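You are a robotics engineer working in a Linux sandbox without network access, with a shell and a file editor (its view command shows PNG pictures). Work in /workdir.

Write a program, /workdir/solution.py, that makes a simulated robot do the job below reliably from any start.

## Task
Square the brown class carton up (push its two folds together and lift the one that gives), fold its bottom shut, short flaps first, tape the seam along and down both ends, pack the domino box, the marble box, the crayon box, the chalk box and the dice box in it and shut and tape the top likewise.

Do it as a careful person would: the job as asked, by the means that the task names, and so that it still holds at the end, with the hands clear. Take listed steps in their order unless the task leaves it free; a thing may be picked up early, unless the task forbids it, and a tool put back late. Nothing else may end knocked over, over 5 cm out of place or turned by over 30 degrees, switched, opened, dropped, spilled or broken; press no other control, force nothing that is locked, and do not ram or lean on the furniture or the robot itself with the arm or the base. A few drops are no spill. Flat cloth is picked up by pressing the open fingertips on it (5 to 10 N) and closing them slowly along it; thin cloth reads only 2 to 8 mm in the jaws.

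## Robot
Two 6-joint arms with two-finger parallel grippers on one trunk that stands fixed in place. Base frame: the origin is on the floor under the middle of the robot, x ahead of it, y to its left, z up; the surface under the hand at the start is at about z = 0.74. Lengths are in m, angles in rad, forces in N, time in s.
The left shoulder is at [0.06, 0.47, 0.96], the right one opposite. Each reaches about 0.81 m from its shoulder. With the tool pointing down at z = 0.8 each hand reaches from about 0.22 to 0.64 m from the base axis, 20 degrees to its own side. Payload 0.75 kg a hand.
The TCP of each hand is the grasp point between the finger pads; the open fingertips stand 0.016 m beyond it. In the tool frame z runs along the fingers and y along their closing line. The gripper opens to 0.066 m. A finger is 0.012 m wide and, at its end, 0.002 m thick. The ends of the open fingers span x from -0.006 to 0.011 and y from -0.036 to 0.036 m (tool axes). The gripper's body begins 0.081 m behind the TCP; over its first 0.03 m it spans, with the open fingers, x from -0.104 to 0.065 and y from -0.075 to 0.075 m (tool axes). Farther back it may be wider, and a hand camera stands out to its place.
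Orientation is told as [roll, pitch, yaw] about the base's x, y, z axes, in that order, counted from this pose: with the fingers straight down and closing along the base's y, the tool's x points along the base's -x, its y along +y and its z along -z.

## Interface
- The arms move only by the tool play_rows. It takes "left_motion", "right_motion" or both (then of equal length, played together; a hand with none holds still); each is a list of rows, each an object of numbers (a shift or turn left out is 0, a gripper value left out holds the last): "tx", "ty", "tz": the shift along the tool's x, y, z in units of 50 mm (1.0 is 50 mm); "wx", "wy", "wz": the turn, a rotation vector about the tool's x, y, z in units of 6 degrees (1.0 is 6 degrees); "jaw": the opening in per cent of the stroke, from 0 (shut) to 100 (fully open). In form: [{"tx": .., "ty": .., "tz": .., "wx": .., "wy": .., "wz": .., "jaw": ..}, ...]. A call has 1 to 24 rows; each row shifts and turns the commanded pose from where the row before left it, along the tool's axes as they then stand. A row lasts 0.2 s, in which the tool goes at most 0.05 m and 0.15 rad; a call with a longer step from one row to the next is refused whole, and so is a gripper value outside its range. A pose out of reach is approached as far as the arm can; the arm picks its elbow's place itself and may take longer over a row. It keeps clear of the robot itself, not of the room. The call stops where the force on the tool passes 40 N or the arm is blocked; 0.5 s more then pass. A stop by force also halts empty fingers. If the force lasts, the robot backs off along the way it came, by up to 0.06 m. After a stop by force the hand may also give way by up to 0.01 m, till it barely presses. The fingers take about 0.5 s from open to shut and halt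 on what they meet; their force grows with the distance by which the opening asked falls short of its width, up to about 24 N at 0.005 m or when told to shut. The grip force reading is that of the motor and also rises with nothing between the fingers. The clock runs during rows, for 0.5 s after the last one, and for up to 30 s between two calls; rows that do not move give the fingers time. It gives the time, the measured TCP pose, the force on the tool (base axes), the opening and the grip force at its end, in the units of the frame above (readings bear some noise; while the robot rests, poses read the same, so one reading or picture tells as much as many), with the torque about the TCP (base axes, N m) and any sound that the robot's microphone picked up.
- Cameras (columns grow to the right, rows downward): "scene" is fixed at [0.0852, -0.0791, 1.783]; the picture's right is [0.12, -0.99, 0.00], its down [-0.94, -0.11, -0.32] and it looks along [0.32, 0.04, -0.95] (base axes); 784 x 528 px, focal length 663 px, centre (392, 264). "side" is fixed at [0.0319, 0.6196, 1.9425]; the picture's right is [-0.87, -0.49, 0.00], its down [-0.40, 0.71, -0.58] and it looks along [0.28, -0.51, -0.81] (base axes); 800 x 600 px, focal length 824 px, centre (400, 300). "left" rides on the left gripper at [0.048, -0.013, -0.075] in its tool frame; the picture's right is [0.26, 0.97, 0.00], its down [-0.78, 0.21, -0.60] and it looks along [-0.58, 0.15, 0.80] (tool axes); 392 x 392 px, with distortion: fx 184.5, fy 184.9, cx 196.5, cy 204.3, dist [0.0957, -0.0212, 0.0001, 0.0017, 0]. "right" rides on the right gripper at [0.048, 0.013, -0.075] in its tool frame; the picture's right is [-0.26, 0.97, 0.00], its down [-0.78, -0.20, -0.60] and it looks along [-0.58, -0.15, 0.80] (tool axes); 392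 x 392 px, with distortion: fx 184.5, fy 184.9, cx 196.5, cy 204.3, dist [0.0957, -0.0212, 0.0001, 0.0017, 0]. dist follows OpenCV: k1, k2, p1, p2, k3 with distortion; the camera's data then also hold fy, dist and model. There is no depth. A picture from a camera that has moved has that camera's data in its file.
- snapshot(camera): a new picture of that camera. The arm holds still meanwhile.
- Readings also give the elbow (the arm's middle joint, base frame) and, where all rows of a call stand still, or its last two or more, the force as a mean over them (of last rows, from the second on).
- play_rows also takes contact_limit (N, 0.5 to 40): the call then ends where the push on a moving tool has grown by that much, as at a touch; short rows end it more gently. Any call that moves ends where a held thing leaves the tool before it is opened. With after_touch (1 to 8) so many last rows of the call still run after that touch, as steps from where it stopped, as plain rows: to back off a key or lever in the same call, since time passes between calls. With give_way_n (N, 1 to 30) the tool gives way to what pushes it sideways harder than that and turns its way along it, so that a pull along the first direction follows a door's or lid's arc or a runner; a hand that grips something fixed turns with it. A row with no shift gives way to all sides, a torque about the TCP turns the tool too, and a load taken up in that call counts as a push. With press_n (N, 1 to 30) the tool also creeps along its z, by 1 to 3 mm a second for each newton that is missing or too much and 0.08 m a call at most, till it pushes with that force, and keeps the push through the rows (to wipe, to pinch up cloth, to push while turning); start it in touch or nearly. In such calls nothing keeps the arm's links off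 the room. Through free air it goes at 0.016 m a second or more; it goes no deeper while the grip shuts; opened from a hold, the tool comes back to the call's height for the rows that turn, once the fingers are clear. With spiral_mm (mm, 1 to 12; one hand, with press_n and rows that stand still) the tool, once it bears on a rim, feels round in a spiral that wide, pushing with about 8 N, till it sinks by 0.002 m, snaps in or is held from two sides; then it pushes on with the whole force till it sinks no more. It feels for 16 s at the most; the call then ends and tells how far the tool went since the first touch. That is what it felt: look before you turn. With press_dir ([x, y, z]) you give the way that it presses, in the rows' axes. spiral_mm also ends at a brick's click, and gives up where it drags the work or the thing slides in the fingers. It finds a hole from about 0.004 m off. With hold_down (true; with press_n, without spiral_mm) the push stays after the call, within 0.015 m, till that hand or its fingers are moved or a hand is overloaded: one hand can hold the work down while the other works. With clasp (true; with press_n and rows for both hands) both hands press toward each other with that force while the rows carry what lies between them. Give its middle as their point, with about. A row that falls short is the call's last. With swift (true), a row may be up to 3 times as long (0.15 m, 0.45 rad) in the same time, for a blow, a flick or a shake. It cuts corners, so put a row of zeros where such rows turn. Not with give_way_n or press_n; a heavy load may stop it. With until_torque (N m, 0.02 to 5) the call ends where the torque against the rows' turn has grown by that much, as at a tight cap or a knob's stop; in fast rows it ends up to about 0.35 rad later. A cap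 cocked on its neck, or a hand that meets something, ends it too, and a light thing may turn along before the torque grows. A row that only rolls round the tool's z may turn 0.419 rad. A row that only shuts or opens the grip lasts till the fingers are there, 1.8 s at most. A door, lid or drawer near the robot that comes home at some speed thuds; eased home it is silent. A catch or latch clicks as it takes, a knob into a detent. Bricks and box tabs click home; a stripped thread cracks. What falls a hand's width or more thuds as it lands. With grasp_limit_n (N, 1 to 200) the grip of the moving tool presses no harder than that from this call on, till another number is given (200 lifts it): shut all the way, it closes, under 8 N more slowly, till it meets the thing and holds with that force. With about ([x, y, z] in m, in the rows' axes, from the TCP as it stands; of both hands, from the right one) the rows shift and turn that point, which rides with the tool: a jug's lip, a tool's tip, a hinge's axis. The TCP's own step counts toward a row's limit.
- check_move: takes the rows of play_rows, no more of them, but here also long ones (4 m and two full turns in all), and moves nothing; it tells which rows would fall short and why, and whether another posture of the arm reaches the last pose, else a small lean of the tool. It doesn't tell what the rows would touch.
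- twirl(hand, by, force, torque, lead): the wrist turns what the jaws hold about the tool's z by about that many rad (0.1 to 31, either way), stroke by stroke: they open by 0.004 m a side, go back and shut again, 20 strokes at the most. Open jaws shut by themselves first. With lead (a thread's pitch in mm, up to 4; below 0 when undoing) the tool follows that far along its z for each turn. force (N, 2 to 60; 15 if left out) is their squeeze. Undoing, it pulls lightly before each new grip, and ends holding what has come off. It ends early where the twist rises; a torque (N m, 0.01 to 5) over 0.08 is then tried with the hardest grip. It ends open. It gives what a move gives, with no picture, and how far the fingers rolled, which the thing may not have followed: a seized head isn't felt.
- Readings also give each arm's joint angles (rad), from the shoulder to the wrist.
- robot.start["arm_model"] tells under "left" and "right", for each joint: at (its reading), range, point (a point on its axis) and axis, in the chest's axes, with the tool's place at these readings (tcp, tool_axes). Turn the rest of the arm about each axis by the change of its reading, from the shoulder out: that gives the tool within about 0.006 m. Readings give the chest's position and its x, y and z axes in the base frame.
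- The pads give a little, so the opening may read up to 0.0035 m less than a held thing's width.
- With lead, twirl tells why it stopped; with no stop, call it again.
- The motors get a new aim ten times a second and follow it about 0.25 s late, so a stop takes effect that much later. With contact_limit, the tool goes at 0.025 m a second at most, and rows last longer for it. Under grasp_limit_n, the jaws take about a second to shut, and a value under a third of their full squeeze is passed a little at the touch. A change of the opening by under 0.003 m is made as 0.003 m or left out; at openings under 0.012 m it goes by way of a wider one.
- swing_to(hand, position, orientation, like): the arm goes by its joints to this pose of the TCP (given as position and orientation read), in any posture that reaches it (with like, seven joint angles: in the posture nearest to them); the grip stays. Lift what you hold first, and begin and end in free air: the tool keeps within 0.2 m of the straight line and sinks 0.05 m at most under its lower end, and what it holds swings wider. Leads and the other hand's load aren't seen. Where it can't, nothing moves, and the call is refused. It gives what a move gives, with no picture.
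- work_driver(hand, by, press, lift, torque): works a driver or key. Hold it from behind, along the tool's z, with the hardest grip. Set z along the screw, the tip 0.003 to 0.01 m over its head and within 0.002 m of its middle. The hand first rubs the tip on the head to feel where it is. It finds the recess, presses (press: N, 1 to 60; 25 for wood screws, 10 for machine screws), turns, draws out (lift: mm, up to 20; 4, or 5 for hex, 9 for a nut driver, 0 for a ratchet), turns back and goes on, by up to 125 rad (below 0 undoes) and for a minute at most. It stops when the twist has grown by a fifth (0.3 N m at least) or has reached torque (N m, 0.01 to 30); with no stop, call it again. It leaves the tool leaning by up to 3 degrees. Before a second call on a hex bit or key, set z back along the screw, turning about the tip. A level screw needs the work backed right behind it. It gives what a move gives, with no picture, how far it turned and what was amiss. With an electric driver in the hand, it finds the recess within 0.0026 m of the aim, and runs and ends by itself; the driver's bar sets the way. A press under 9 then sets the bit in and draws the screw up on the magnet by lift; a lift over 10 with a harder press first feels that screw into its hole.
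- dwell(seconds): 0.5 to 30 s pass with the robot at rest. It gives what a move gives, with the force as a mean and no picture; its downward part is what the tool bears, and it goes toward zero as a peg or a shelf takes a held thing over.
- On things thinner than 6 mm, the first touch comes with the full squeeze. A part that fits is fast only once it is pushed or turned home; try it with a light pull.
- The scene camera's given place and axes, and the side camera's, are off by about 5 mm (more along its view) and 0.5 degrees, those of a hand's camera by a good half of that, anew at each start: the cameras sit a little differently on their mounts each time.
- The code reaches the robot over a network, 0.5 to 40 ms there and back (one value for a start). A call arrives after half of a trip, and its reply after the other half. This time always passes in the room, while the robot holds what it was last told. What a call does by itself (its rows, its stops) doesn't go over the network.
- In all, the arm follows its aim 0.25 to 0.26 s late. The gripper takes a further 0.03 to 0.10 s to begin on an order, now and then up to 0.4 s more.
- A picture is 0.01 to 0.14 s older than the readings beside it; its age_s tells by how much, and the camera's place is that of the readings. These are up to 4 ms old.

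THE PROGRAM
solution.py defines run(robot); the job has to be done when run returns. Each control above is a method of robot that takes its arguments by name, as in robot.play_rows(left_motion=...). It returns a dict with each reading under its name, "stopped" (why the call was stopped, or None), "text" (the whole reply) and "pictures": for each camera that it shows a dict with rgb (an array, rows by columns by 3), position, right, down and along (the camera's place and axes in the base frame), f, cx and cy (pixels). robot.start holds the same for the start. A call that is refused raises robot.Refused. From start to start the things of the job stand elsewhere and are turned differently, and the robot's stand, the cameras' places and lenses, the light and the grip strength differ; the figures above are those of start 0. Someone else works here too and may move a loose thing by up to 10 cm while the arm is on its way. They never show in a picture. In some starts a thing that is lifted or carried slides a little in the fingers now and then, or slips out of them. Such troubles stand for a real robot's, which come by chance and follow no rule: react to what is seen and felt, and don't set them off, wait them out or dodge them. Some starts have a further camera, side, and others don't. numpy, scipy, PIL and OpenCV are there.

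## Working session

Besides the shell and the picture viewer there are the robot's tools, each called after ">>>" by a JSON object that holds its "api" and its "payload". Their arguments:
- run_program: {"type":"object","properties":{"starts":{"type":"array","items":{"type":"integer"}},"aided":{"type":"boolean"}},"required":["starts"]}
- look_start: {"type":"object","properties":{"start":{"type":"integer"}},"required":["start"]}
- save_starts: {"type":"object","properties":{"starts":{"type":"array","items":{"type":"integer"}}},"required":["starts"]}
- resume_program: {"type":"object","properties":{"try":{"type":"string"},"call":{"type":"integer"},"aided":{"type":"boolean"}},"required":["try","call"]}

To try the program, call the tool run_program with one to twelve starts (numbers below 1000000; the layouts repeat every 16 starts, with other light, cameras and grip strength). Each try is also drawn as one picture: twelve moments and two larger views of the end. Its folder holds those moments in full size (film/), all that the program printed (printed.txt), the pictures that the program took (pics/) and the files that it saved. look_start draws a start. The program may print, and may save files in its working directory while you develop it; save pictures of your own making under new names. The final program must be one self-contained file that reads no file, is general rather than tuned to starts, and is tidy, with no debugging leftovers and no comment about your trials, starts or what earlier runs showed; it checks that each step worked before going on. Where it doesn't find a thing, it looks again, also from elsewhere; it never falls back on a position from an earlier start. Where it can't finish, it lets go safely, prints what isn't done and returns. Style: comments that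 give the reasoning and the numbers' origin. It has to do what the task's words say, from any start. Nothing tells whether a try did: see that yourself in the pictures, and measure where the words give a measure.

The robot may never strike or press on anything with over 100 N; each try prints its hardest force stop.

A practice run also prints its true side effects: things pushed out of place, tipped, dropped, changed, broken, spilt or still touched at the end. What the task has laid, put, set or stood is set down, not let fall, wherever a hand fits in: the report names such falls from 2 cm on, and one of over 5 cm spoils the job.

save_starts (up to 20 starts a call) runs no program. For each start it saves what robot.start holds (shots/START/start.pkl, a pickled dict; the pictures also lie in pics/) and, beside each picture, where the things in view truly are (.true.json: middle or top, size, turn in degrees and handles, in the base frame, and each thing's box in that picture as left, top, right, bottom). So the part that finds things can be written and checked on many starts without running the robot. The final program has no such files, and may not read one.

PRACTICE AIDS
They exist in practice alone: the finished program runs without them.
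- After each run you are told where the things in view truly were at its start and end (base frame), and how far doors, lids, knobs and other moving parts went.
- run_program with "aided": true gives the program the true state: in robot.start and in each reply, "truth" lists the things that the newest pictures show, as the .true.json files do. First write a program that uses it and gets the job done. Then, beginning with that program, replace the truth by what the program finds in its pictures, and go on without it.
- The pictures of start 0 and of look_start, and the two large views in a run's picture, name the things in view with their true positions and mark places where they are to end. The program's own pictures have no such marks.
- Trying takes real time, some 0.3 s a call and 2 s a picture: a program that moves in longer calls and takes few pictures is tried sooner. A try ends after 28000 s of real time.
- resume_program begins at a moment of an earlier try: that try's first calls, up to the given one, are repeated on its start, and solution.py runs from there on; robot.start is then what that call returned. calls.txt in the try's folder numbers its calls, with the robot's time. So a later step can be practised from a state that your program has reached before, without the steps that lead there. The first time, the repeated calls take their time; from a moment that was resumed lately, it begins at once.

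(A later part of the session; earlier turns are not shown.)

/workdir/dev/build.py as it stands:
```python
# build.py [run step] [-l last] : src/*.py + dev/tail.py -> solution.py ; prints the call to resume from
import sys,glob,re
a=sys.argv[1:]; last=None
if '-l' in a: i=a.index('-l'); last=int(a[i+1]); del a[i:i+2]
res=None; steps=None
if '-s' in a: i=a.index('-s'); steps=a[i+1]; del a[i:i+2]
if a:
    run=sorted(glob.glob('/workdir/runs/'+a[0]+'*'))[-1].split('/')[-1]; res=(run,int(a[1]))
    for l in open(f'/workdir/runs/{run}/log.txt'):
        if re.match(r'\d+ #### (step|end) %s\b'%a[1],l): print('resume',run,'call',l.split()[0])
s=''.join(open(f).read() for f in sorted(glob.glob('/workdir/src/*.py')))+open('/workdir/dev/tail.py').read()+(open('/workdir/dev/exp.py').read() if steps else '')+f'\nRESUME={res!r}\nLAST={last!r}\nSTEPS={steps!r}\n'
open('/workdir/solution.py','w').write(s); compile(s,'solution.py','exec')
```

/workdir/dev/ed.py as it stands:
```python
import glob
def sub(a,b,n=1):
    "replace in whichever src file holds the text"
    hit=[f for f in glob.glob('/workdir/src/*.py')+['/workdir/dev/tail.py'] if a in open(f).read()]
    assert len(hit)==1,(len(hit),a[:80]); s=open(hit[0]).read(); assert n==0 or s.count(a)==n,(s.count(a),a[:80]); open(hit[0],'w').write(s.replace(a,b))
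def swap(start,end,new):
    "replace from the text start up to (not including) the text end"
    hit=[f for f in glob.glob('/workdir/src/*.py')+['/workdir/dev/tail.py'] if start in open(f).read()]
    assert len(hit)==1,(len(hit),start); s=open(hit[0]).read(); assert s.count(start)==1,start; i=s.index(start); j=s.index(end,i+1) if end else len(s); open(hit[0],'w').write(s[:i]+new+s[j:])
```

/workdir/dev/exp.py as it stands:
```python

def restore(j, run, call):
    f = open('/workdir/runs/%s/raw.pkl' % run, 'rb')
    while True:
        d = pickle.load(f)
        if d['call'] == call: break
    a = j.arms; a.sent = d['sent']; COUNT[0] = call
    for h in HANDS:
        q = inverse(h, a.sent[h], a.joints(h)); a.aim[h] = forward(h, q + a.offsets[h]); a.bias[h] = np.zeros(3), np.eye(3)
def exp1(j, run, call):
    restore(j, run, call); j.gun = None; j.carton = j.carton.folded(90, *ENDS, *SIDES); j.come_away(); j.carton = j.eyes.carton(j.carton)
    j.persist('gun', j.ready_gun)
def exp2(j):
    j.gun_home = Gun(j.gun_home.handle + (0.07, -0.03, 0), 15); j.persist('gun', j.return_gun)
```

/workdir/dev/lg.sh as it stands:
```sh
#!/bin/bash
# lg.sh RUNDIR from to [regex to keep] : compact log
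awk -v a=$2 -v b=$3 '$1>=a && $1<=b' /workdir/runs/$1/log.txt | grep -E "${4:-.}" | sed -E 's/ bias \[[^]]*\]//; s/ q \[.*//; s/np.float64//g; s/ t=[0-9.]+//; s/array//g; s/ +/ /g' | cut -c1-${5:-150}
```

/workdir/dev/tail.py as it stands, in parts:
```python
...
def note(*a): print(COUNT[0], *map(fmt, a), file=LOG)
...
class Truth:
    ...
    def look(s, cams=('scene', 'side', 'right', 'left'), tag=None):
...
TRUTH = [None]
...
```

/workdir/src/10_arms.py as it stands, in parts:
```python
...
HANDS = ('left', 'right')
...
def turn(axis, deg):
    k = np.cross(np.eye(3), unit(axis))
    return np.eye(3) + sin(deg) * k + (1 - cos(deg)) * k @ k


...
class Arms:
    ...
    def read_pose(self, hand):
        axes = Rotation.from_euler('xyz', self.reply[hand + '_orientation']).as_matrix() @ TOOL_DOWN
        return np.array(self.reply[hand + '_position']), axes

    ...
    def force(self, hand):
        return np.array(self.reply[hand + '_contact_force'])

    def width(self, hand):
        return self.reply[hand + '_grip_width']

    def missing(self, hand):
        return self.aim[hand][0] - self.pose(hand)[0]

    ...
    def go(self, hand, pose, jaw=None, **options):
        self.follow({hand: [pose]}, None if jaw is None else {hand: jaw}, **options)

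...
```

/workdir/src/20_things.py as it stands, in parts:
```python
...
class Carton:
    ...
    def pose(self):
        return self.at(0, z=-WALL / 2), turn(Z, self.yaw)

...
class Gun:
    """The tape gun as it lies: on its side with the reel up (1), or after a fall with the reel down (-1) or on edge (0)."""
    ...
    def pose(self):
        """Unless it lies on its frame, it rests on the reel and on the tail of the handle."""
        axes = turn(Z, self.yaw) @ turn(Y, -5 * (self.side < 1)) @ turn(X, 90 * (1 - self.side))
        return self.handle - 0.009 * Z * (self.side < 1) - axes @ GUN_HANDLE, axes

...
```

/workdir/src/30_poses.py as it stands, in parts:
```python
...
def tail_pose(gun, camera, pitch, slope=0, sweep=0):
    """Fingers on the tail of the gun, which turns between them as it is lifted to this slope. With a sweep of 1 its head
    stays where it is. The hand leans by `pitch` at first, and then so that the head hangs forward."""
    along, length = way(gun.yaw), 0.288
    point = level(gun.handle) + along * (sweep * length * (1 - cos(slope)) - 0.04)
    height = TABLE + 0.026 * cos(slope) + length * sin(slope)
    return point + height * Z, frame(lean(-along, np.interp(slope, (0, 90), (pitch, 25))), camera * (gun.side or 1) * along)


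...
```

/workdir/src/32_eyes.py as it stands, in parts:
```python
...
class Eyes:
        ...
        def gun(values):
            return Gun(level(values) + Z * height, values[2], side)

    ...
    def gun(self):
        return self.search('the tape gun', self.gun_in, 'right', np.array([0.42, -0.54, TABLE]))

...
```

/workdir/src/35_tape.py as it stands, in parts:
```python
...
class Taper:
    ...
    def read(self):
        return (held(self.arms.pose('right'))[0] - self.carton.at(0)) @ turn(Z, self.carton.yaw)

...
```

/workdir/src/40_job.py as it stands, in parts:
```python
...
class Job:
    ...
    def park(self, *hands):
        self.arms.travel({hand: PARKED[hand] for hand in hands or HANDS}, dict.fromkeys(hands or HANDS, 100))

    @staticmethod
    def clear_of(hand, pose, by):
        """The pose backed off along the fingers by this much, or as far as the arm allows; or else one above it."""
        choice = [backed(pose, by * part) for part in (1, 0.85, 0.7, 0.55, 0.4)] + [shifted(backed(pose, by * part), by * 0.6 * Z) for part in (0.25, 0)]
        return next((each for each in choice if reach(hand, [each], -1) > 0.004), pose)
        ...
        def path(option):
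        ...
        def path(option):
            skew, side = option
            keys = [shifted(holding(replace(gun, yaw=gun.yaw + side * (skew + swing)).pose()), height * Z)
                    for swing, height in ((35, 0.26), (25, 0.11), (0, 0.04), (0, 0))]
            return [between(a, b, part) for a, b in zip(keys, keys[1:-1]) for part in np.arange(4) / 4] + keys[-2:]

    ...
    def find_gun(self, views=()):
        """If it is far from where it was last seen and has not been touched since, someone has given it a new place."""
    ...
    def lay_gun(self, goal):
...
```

```bash
cd /workdir; awk '$1>=545 && $1<=584' runs/108_start15/log.txt | grep '~ r' | sed -E 's/ t=[0-9.]+//; s/ +/ /g' | cut -c1-150; sed -n '545,570p' runs/108_start15/calls.txt | cut -c1-100 | head -5; grep -c swing runs/108_start15/calls.txt
```

```text
546 ~ r at [ 0.312 -0.338 0.921] miss [-10 -5 -35] rot [0 1 2] bias [0 0 0] F [0 0 1] w 0.0659 q [ 0.5 -0.1 2.2 -0. 1. 2.3]
547 ~ r at [ 0.305 -0.343 0.894] miss [-2 0 -8] rot [0 0 0] bias [ -8 -4 -28] F [0 0 1] w 0.0659 q [ 0.5 -0.1 2.3 -0. 1. 2.3]
548 ~ r at [ 0.303 -0.342 0.887] miss [-1 0 -1] rot [0 0 0] bias [ -9 -4 -34] F [-1 0 1] w 0.0659 q [ 0.5 -0.1 2.3 -0. 0.9 2.3]
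550 ~ r at [ 0.312 -0.339 0.852] miss [ -9 -5 -36] rot [0 1 2] bias [0 0 0] F [1 1 1] w 0.0659 q [ 0.5 0. 2.3 -0. 0.8 2.3]
551 ~ r at [ 0.306 -0.343 0.823] miss [-4 -1 -7] rot [0 0 0] bias [ -7 -4 -29] F [1 0 2] w 0.0659 q [ 0.5 0.1 2.4 -0. 0.7 2.3]
552 ~ r at [ 0.304 -0.344 0.818] miss [-1 0 -2] rot [0 0 0] bias [-10 -5 -34] F [0 0 0] w 0.0659 q [ 0.5 0.1 2.4 -0. 0.7 2.3]
554 ~ r at [ 0.305 -0.344 0.767] miss [-3 0 -1] rot [0 0 0] bias [-10 -5 -34] F [0 1 1] w 0.0659 q [ 0.5 0.3 2.4 -0. 0.5 2.3]
555 ~ r at [ 0.304 -0.344 0.766] miss [-2 0 0] rot [0 0 0] bias [-10 -5 -34] F [0 0 1] w 0.0218 q [ 0.5 0.3 2.4 -0. 0.5 2.3]
557 ~ r at [ 0.248 -0.51 1.047] miss [11 -1 11] rot [ 0 -2 0] bias [-10 -5 -34] F [ 0 0 -5] w 0.0218 q [ 0.2 -0.5 2.1 -0.4 1.7 2. ]
559 ~ r at [ 0.571 -0.529 1.084] miss [ 1 2 -26] rot [-1 -1 2] bias [0 0 0] F [-3 2 -6] w 0.0218 q [-0.1 0.3 1.2 -0. 1.3 0.1]
561 ~ r at [ 0.377 -0.488 1.009] miss [ -5 -2 -31] rot [0 0 1] bias [0 0 0] F [2 0 0] w 0.0296 q [-0. -0.2 2. -0. 1.2 0.2]
563 ~ r at [ 0.262 -0.465 0.778] miss [ -1 -5 -12] rot [0 0 2] bias [ -3 -1 -20] F [-2 -1 0] w 0.0234 q [-0. 0.2 2.5 0.1 0.7 0.1]
564 ~ r at [ 0.262 -0.459 0.807] miss [ 0 -6 -28] rot [0 0 2] bias [0 0 0] F [ 0 -1 -5] w 0.0226 q [-0. 0.1 2.5 0.1 0.8 0.2]
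565 ~ r at [ 0.264 -0.459 0.807] miss [ -2 -6 -29] rot [0 0 2] bias [0 0 0] F [ 0 0 -2] w 0.0659 q [0. 0.1 2.5 0.1 0.8 0.2]
566 ~ r at [ 0.292 -0.46 0.94 ] miss [ -1 -5 -26] rot [0 0 2] bias [0 0 0] F [ 1 0 -1] w 0.0659 q [-0. -0.2 2.2 0.1 1.4 0.2]
567 ~ r at [ 0.221 -0.615 1.144] miss [ -1 -5 -24] rot [-2 0 2] bias [0 0 0] F [-1 1 -2] w 0.0659 q [-0.8 -0.4 1.7 0. 1.9 -0.7]
569 ~ r at [ 0.298 -0.485 0.915] miss [ -5 -4 -33] rot [0 1 1] bias [0 0 0] F [0 0 1] w 0.0659 q [-0.2 -0.1 2.2 0.1 1.2 0.4]
570 ~ r at [ 0.294 -0.488 0.889] miss [-2 -2 -7] rot [0 0 1] bias [ -4 -4 -27] F [1 0 1] w 0.0659 q [-0.2 -0.1 2.3 0.1 1.2 0.4]
571 ~ r at [ 0.294 -0.489 0.883] miss [-1 -1 -1] rot [0 0 0] bias [ -5 -5 -32] F [ 1 -1 1] w 0.0659 q [-0.2 -0. 2.3 0.1 1.1 0.4]
573 ~ r at [ 0.289 -0.474 0.849] miss [ -8 -5 -34] rot [0 1 2] bias [0 0 0] F [0 1 1] w 0.0659 q [-0.1 0. 2.4 0.2 1. 0.4]
574 ~ r at [ 0.281 -0.476 0.82 ] miss [-1 -3 -6] rot [0 1 0] bias [ -7 -4 -28] F [0 0 2] w 0.0659 q [-0.1 0.1 2.4 0.2 0.9 0.4]
575 ~ r at [ 0.278 -0.477 0.814] miss [ 3 -2 0] rot [ 0 -1 0] bias [ -7 -6 -32] F [0 0 0] w 0.0659 q [-0.1 0.1 2.4 0.2 0.9 0.4]
577 ~ r at [ 0.272 -0.471 0.767] miss [-3 0 -1] rot [0 0 0] bias [ -7 -6 -32] F [1 0 1] w 0.0659 q [-0.1 0.3 2.5 0.2 0.7 0.3]
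578 ~ r at [ 0.271 -0.471 0.766] miss [-2 -1 0] rot [0 0 1] bias [ -7 -6 -32] F [2 0 4] w 0.0218 q [-0.1 0.3 2.5 0.2 0.7 0.3]
579 ~ r at [ 0.271 -0.471 0.772] miss [-1 -1 4] rot [ 0 -1 0] bias [ -7 -6 -32] F [ 2 -1 -4] w 0.0218 q [-0.1 0.2 2.5 0.2 0.7 0.3]
580 ~ r at [ 0.307 -0.473 0.803] miss [ -2 -5 -27] rot [ 0 -1 3] bias [0 0 0] F [ 1 0 -4] w 0.0218 q [-0. 0.1 2.5 -0. 0.6 0.2]
582 ~ r at [ 0.307 -0.473 0.804] miss [ -2 -5 -28] rot [ 0 -1 3] bias [0 0 0] F [ 1 -1 -5] w 0.0218 q [-0. 0.1 2.5 -0. 0.6 0.2]
583 ~ r at [ 0.311 -0.476 0.78 ] miss [ -6 -1 -14] rot [0 2 0] bias [ -1 -3 -20] F [1 0 0] w 0.0218 q [-0. 0.2 2.5 -0. 0.5 0.2]
584 ~ r at [ 0.309 -0.473 0.806] miss [ 2 -3 -26] rot [ 0 -1 1] bias [0 0 0] F [ 0 0 -4] w 0.0218 q [-0. 0.1 2.5 -0. 0.6 0.2]
545 923.5 s play_rows
546 925.0 s play_rows
547 926.2 s play_rows
548 927.0 s play_rows
549 927.0 s snapshot
0
```

```bash
cd /workdir; cat > /tmp/e4.py <<'E'
import sys; sys.path.insert(0,'/workdir/dev')
from ed import *
sub("""dict.fromkeys(hands or HANDS, 100))

""","""dict.fromkeys(hands or HANDS, 100))
        for hand in hands or HANDS:
            if np.linalg.norm(self.arms.missing(hand)) > 0.016:      # more than friction explains: the count of the rows is out
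                self.arms.sent[hand] = self.arms.read_pose(hand)

""")
E
python3 /tmp/e4.py; python3 - <<'E'
s=open('/workdir/dev/exp.py').read()
s=s.replace("restore(j, run, call); j.gun = None;","restore(j, run, call); [j.arms.sent.update({h: j.arms.read_pose(h)}) for h in HANDS]; j.gun = None;")
s+='''
def exp3(j):
    a = j.arms; j.park(); j.park(); j.find_gun(); goal = Gun(j.gun.handle, j.gun.yaw - 50)
    def track(poses_at, values, **k):
        for v in values:
            a.go('right', poses_at(v)['right'], step=0.012); g = TRUTH[0].look(['right']).get('blue tape gun') or TRUTH[0].look(['scene']).get('blue tape gun')
            if g and g.get('handles'):
                e = np.array(g['centre']) - g['handles'][0]; A = turn(Z, goal.yaw)
                note('GUN', v, 'e', e @ A, 'slope %.0f' % np.degrees(np.arctan2(-e[2], (e @ A)[0])), 'handle-tcp', (g['handles'][0] - a.pose('right')[0]) @ A, g['yaw'], g['tilt'], 'F', (a.force('right') @ A).round(), 'w %.4f' % a.width('right'))
    a.track = track; j.lay_gun(goal); j.find_gun()
'''
open('/workdir/dev/exp.py','w').write(s)
E
python3 dev/build.py 108_start15 2 -s "exp3(j)"
```

```text
resume 108_start15 call 609
```

>>> {"api": "resume_program", "payload": {"try": "108_start15", "call": 609, "aided": true}}

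```text
start 15: the program crashed; ended at 1102 s after 46 calls; force stops 0; side effects: none; picture: runs/109_start15/film.png
truly, at the start (base frame, m): domino box middle [0.48, 0.326, 0.767], turned 138.0 degrees; brown class carton inside top [0.398, -0.085, 0.828], turned -98.0 degrees; marble box middle [0.592, 0.252, 0.768], turned 131.0 degrees; crayon box middle [0.471, 0.133, 0.763], turned 133.0 degrees; chalk box middle [0.41, 0.255, 0.762], turned 140.0 degrees; dice box middle [0.53, 0.195, 0.765], turned 137.0 degrees; brown class carton left bottom flap middle [0.358, -0.044, 0.749], turned to 0.0 degrees (shut 90.0, open 0.0); brown class carton front bottom flap middle [0.349, -0.078, 0.742], turned to 0.0 degrees (shut 90.0, open 0.0); goods board middle [0.482, 0.24, 0.744], turned 45.0 degrees; brown class carton back bottom flap middle [0.325, -0.246, 0.752], turned to 0.0 degrees (shut 90.0, open 0.0); brown class carton left wall middle [0.447, -0.057, 0.749], turned to 2.0 degrees (shut 90.0, open 0.0); brown class carton right bottom flap middle [0.323, -0.282, 0.745], turned to -0.0 degrees (shut 90.0, open 0.0); brown class carton back wall middle [0.417, -0.26, 0.752], turned to 178.0 degrees (shut 90.0, open 0.0); brown class carton left top flap middle [0.536, -0.07, 0.749], turned to 0.0 degrees (shut 90.0, open 0.0); brown class carton right wall middle [0.412, -0.295, 0.745], turned to 2.0 degrees (shut 90.0, open 0.0); brown class carton front top flap middle [0.535, -0.105, 0.742], turned to 0.0 degrees (shut 90.0, open 0.0)
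truly, at the end (base frame, m): brown class carton middle [0.309, -0.21, 0.876], turned -44.0 degrees; domino box middle [0.48, 0.33, 0.767], turned 139.0 degrees; brown class carton inside top [0.369, -0.147, 0.921], turned -44.0 degrees; marble box middle [0.593, 0.257, 0.768], turned 132.0 degrees; crayon box middle [0.48, 0.156, 0.763], turned 152.0 degrees; chalk box middle [0.411, 0.258, 0.762], turned 141.0 degrees; dice box middle [0.531, 0.199, 0.765], turned 138.0 degrees; blue tape gun middle [0.379, -0.517, 0.769], turned -37.0 degrees
truly, parts that move: brown class carton left bottom flap turns from 90 (shut) to 0 (open) degrees: 0 at the start, 0 to 89.9 on the way, 89.9 at the end; brown class carton front bottom flap turns from 90 (shut) to 0 (open) degrees: 0 at the start, 0 to 90.2 on the way, 90.2 at the end; brown class carton back bottom flap turns from 90 (shut) to 0 (open) degrees: 0 at the start, 0 to 90.2 on the way, 90.2 at the end; brown class carton left wall turns from 90 (shut) to 0 (open) degrees: 2 at the start, 2 to 87.8 on the way, 87.8 at the end; brown class carton right bottom flap turns from 90 (shut) to 0 (open) degrees: -0 at the start, -0 to 89.9 on the way, 89.9 at the end; brown class carton back wall turns from 90 (shut) to 0 (open) degrees: 178 at the start, 92.2 to 178 on the way, 92.2 at the end; brown class carton left top flap turns from 90 (shut) to 0 (open) degrees: 0 at the start, -0.7 to 0 on the way, -0.7 at the end; brown class carton right wall turns from 90 (shut) to 0 (open) degrees: 2 at the start, 2 to 87.8 on the way, 87.8 at the end
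Traceback (most recent call last):
  File "solution.py", line 2428, in run
    P(open('state/%d.pkl' % (i + 1), 'wb')).dump(state()); note('#### end', i + 1)
    ~~~~~~~~~~~~~~~~~~~~~~~~~~~~~~~~~~~~~~~~~~~~^^^^^^^^^
AttributeError: Can't get local object 'exp3.<locals>.track'
```

```bash
cd /workdir; dev/lg.sh 109_start15 609 900 'GUN|gun|SNAG|FAIL|####|!!' 170 | head -40;  dev/lg.sh 109_start15 609 630 '~ r' | head -14
```

```text
609 #### step 0 exp3(j)
612 gun 1 [ 0.414 -0.528 18.375] 0.872 0.892
616 gun 1 [ 0.414 -0.528 18. ] 0.643 0.000
616 gun -1 [ 0.409 -0.528 17.625] 0.740 0.000
616 gun 0 [ 0.41 -0.528 15.375] 0.615 0.000
620 gun 1 [ 0.413 -0.528 18. ] 0.408 0.000
620 gun -1 [ 0.408 -0.528 17.25 ] 0.516 0.000
620 gun 0 [ 0.406 -0.53 15.375] 0.469 0.000
632 GUN 9 e [-0.001 0.015 -0.094] slope 91 handle-tcp [ 0.014 -0.01 -0.048] -145.000 91 F [ 2. 0. -0.] w 0.0218
634 GUN 8 e [ 0.008 0.002 -0.095] slope 85 handle-tcp [ 0.017 -0.016 -0.046] -96.000 85 F [ 4. 3. -1.] w 0.0234
636 GUN 7 e [ 0.024 0.003 -0.092] slope 75 handle-tcp [ 0.024 -0.013 -0.043] -63.000 76 F [ 2. 1. -0.] w 0.0230
638 GUN 6 e [ 0.039 0.003 -0.086] slope 65 handle-tcp [ 0.029 -0.013 -0.041] -52.000 66 F [3. 1. 0.] w 0.0234
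640 GUN 5 e [ 0.056 0.003 -0.077] slope 54 handle-tcp [ 0.032 -0.013 -0.034] -47.000 54 F [ 2. 1. -1.] w 0.0238
642 GUN 4 e [ 0.07 0.003 -0.065] slope 43 handle-tcp [ 0.035 -0.013 -0.028] -44.000 44 F [2. 1. 1.] w 0.0238
644 GUN 3 e [ 0.077 0.003 -0.055] slope 36 handle-tcp [ 0.038 -0.012 -0.02 ] -42.000 35 F [ 0. -0. 0.] w 0.0234
646 GUN 2 e [ 0.087 0.003 -0.04 ] slope 25 handle-tcp [ 0.04 -0.011 -0.009] -41.000 25 F [-0. -0. 0.] w 0.0226
648 GUN 1 e [ 0.093 0.004 -0.023] slope 14 handle-tcp [ 0.039 -0.012 -0.002] -40.000 15 F [ 1. -0. 0.] w 0.0215
650 GUN 0 e [ 0.095 0.007 -0.005] slope 3 handle-tcp [ 0.038 -0.01 0.009] -38.000 4 F [-1. -2. 1.] w 0.0207
655 gun 1 [ 0.304 -0.472 -36. ] 0.879 0.895
610 ~ r at [ 0.218 -0.613 1.143] miss [ 2 -7 -23] rot [-1 0 2] F [ 0 0 -3] w 0.0659
611 ~ r at [ 0.221 -0.621 1.126] miss [-1 1 -6] rot [0 0 0] F [ 1 -2 2] w 0.0659
614 ~ r at [ 0.38 -0.545 0.894] miss [-3 4 -8] rot [1 1 0] F [2 0 1] w 0.0659
615 ~ r at [ 0.378 -0.542 0.888] miss [-2 1 -2] rot [0 0 0] F [0 0 1] w 0.0659
617 ~ r at [ 0.383 -0.544 0.825] miss [-7 3 -9] rot [1 1 0] F [1 0 1] w 0.0659
618 ~ r at [ 0.378 -0.544 0.818] miss [-1 3 -2] rot [0 0 0] F [ 0 -2 2] w 0.0659
619 ~ r at [ 0.376 -0.542 0.816] miss [0 1 0] rot [0 0 0] F [0 0 2] w 0.0659
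621 ~ r at [ 0.376 -0.542 0.766] miss [0 1 0] rot [0 0 0] F [2 0 1] w 0.0659
622 ~ r at [ 0.376 -0.542 0.765] miss [1 1 1] rot [0 0 0] F [0 0 2] w 0.0218
624 ~ r at [ 0.532 -0.484 1.044] miss [ 9 -3 14] rot [ 0 -2 0] F [-1 1 -6] w 0.0218
629 ~ r at [ 0.534 -0.603 1.057] miss [2 0 1] rot [ 0 -1 0] F [-3 0 -4] w 0.0218
```

```bash
cd /workdir; sed -i 's/along, length = way(gun.yaw), 0.288/along, length = way(gun.yaw), 0.297/' src/30_poses.py; python3 dev/build.py; cat dev/sn.sh
```

```text
#!/bin/bash
# sn.sh run : last step and snags of each start
for d in runs/$1_*; do echo "--- ${d#runs/} $(grep -E '#### ' $d/log.txt | tail -1 | cut -c1-50)"; grep -E "SNAG|FAILED|!!" $d/log.txt | grep -v -E "heard: (rip|snap)|!! stopped" | sed 's/; the commanded pose is now the measured one//' | cut -c1-${2:-170} | head -10; done
```

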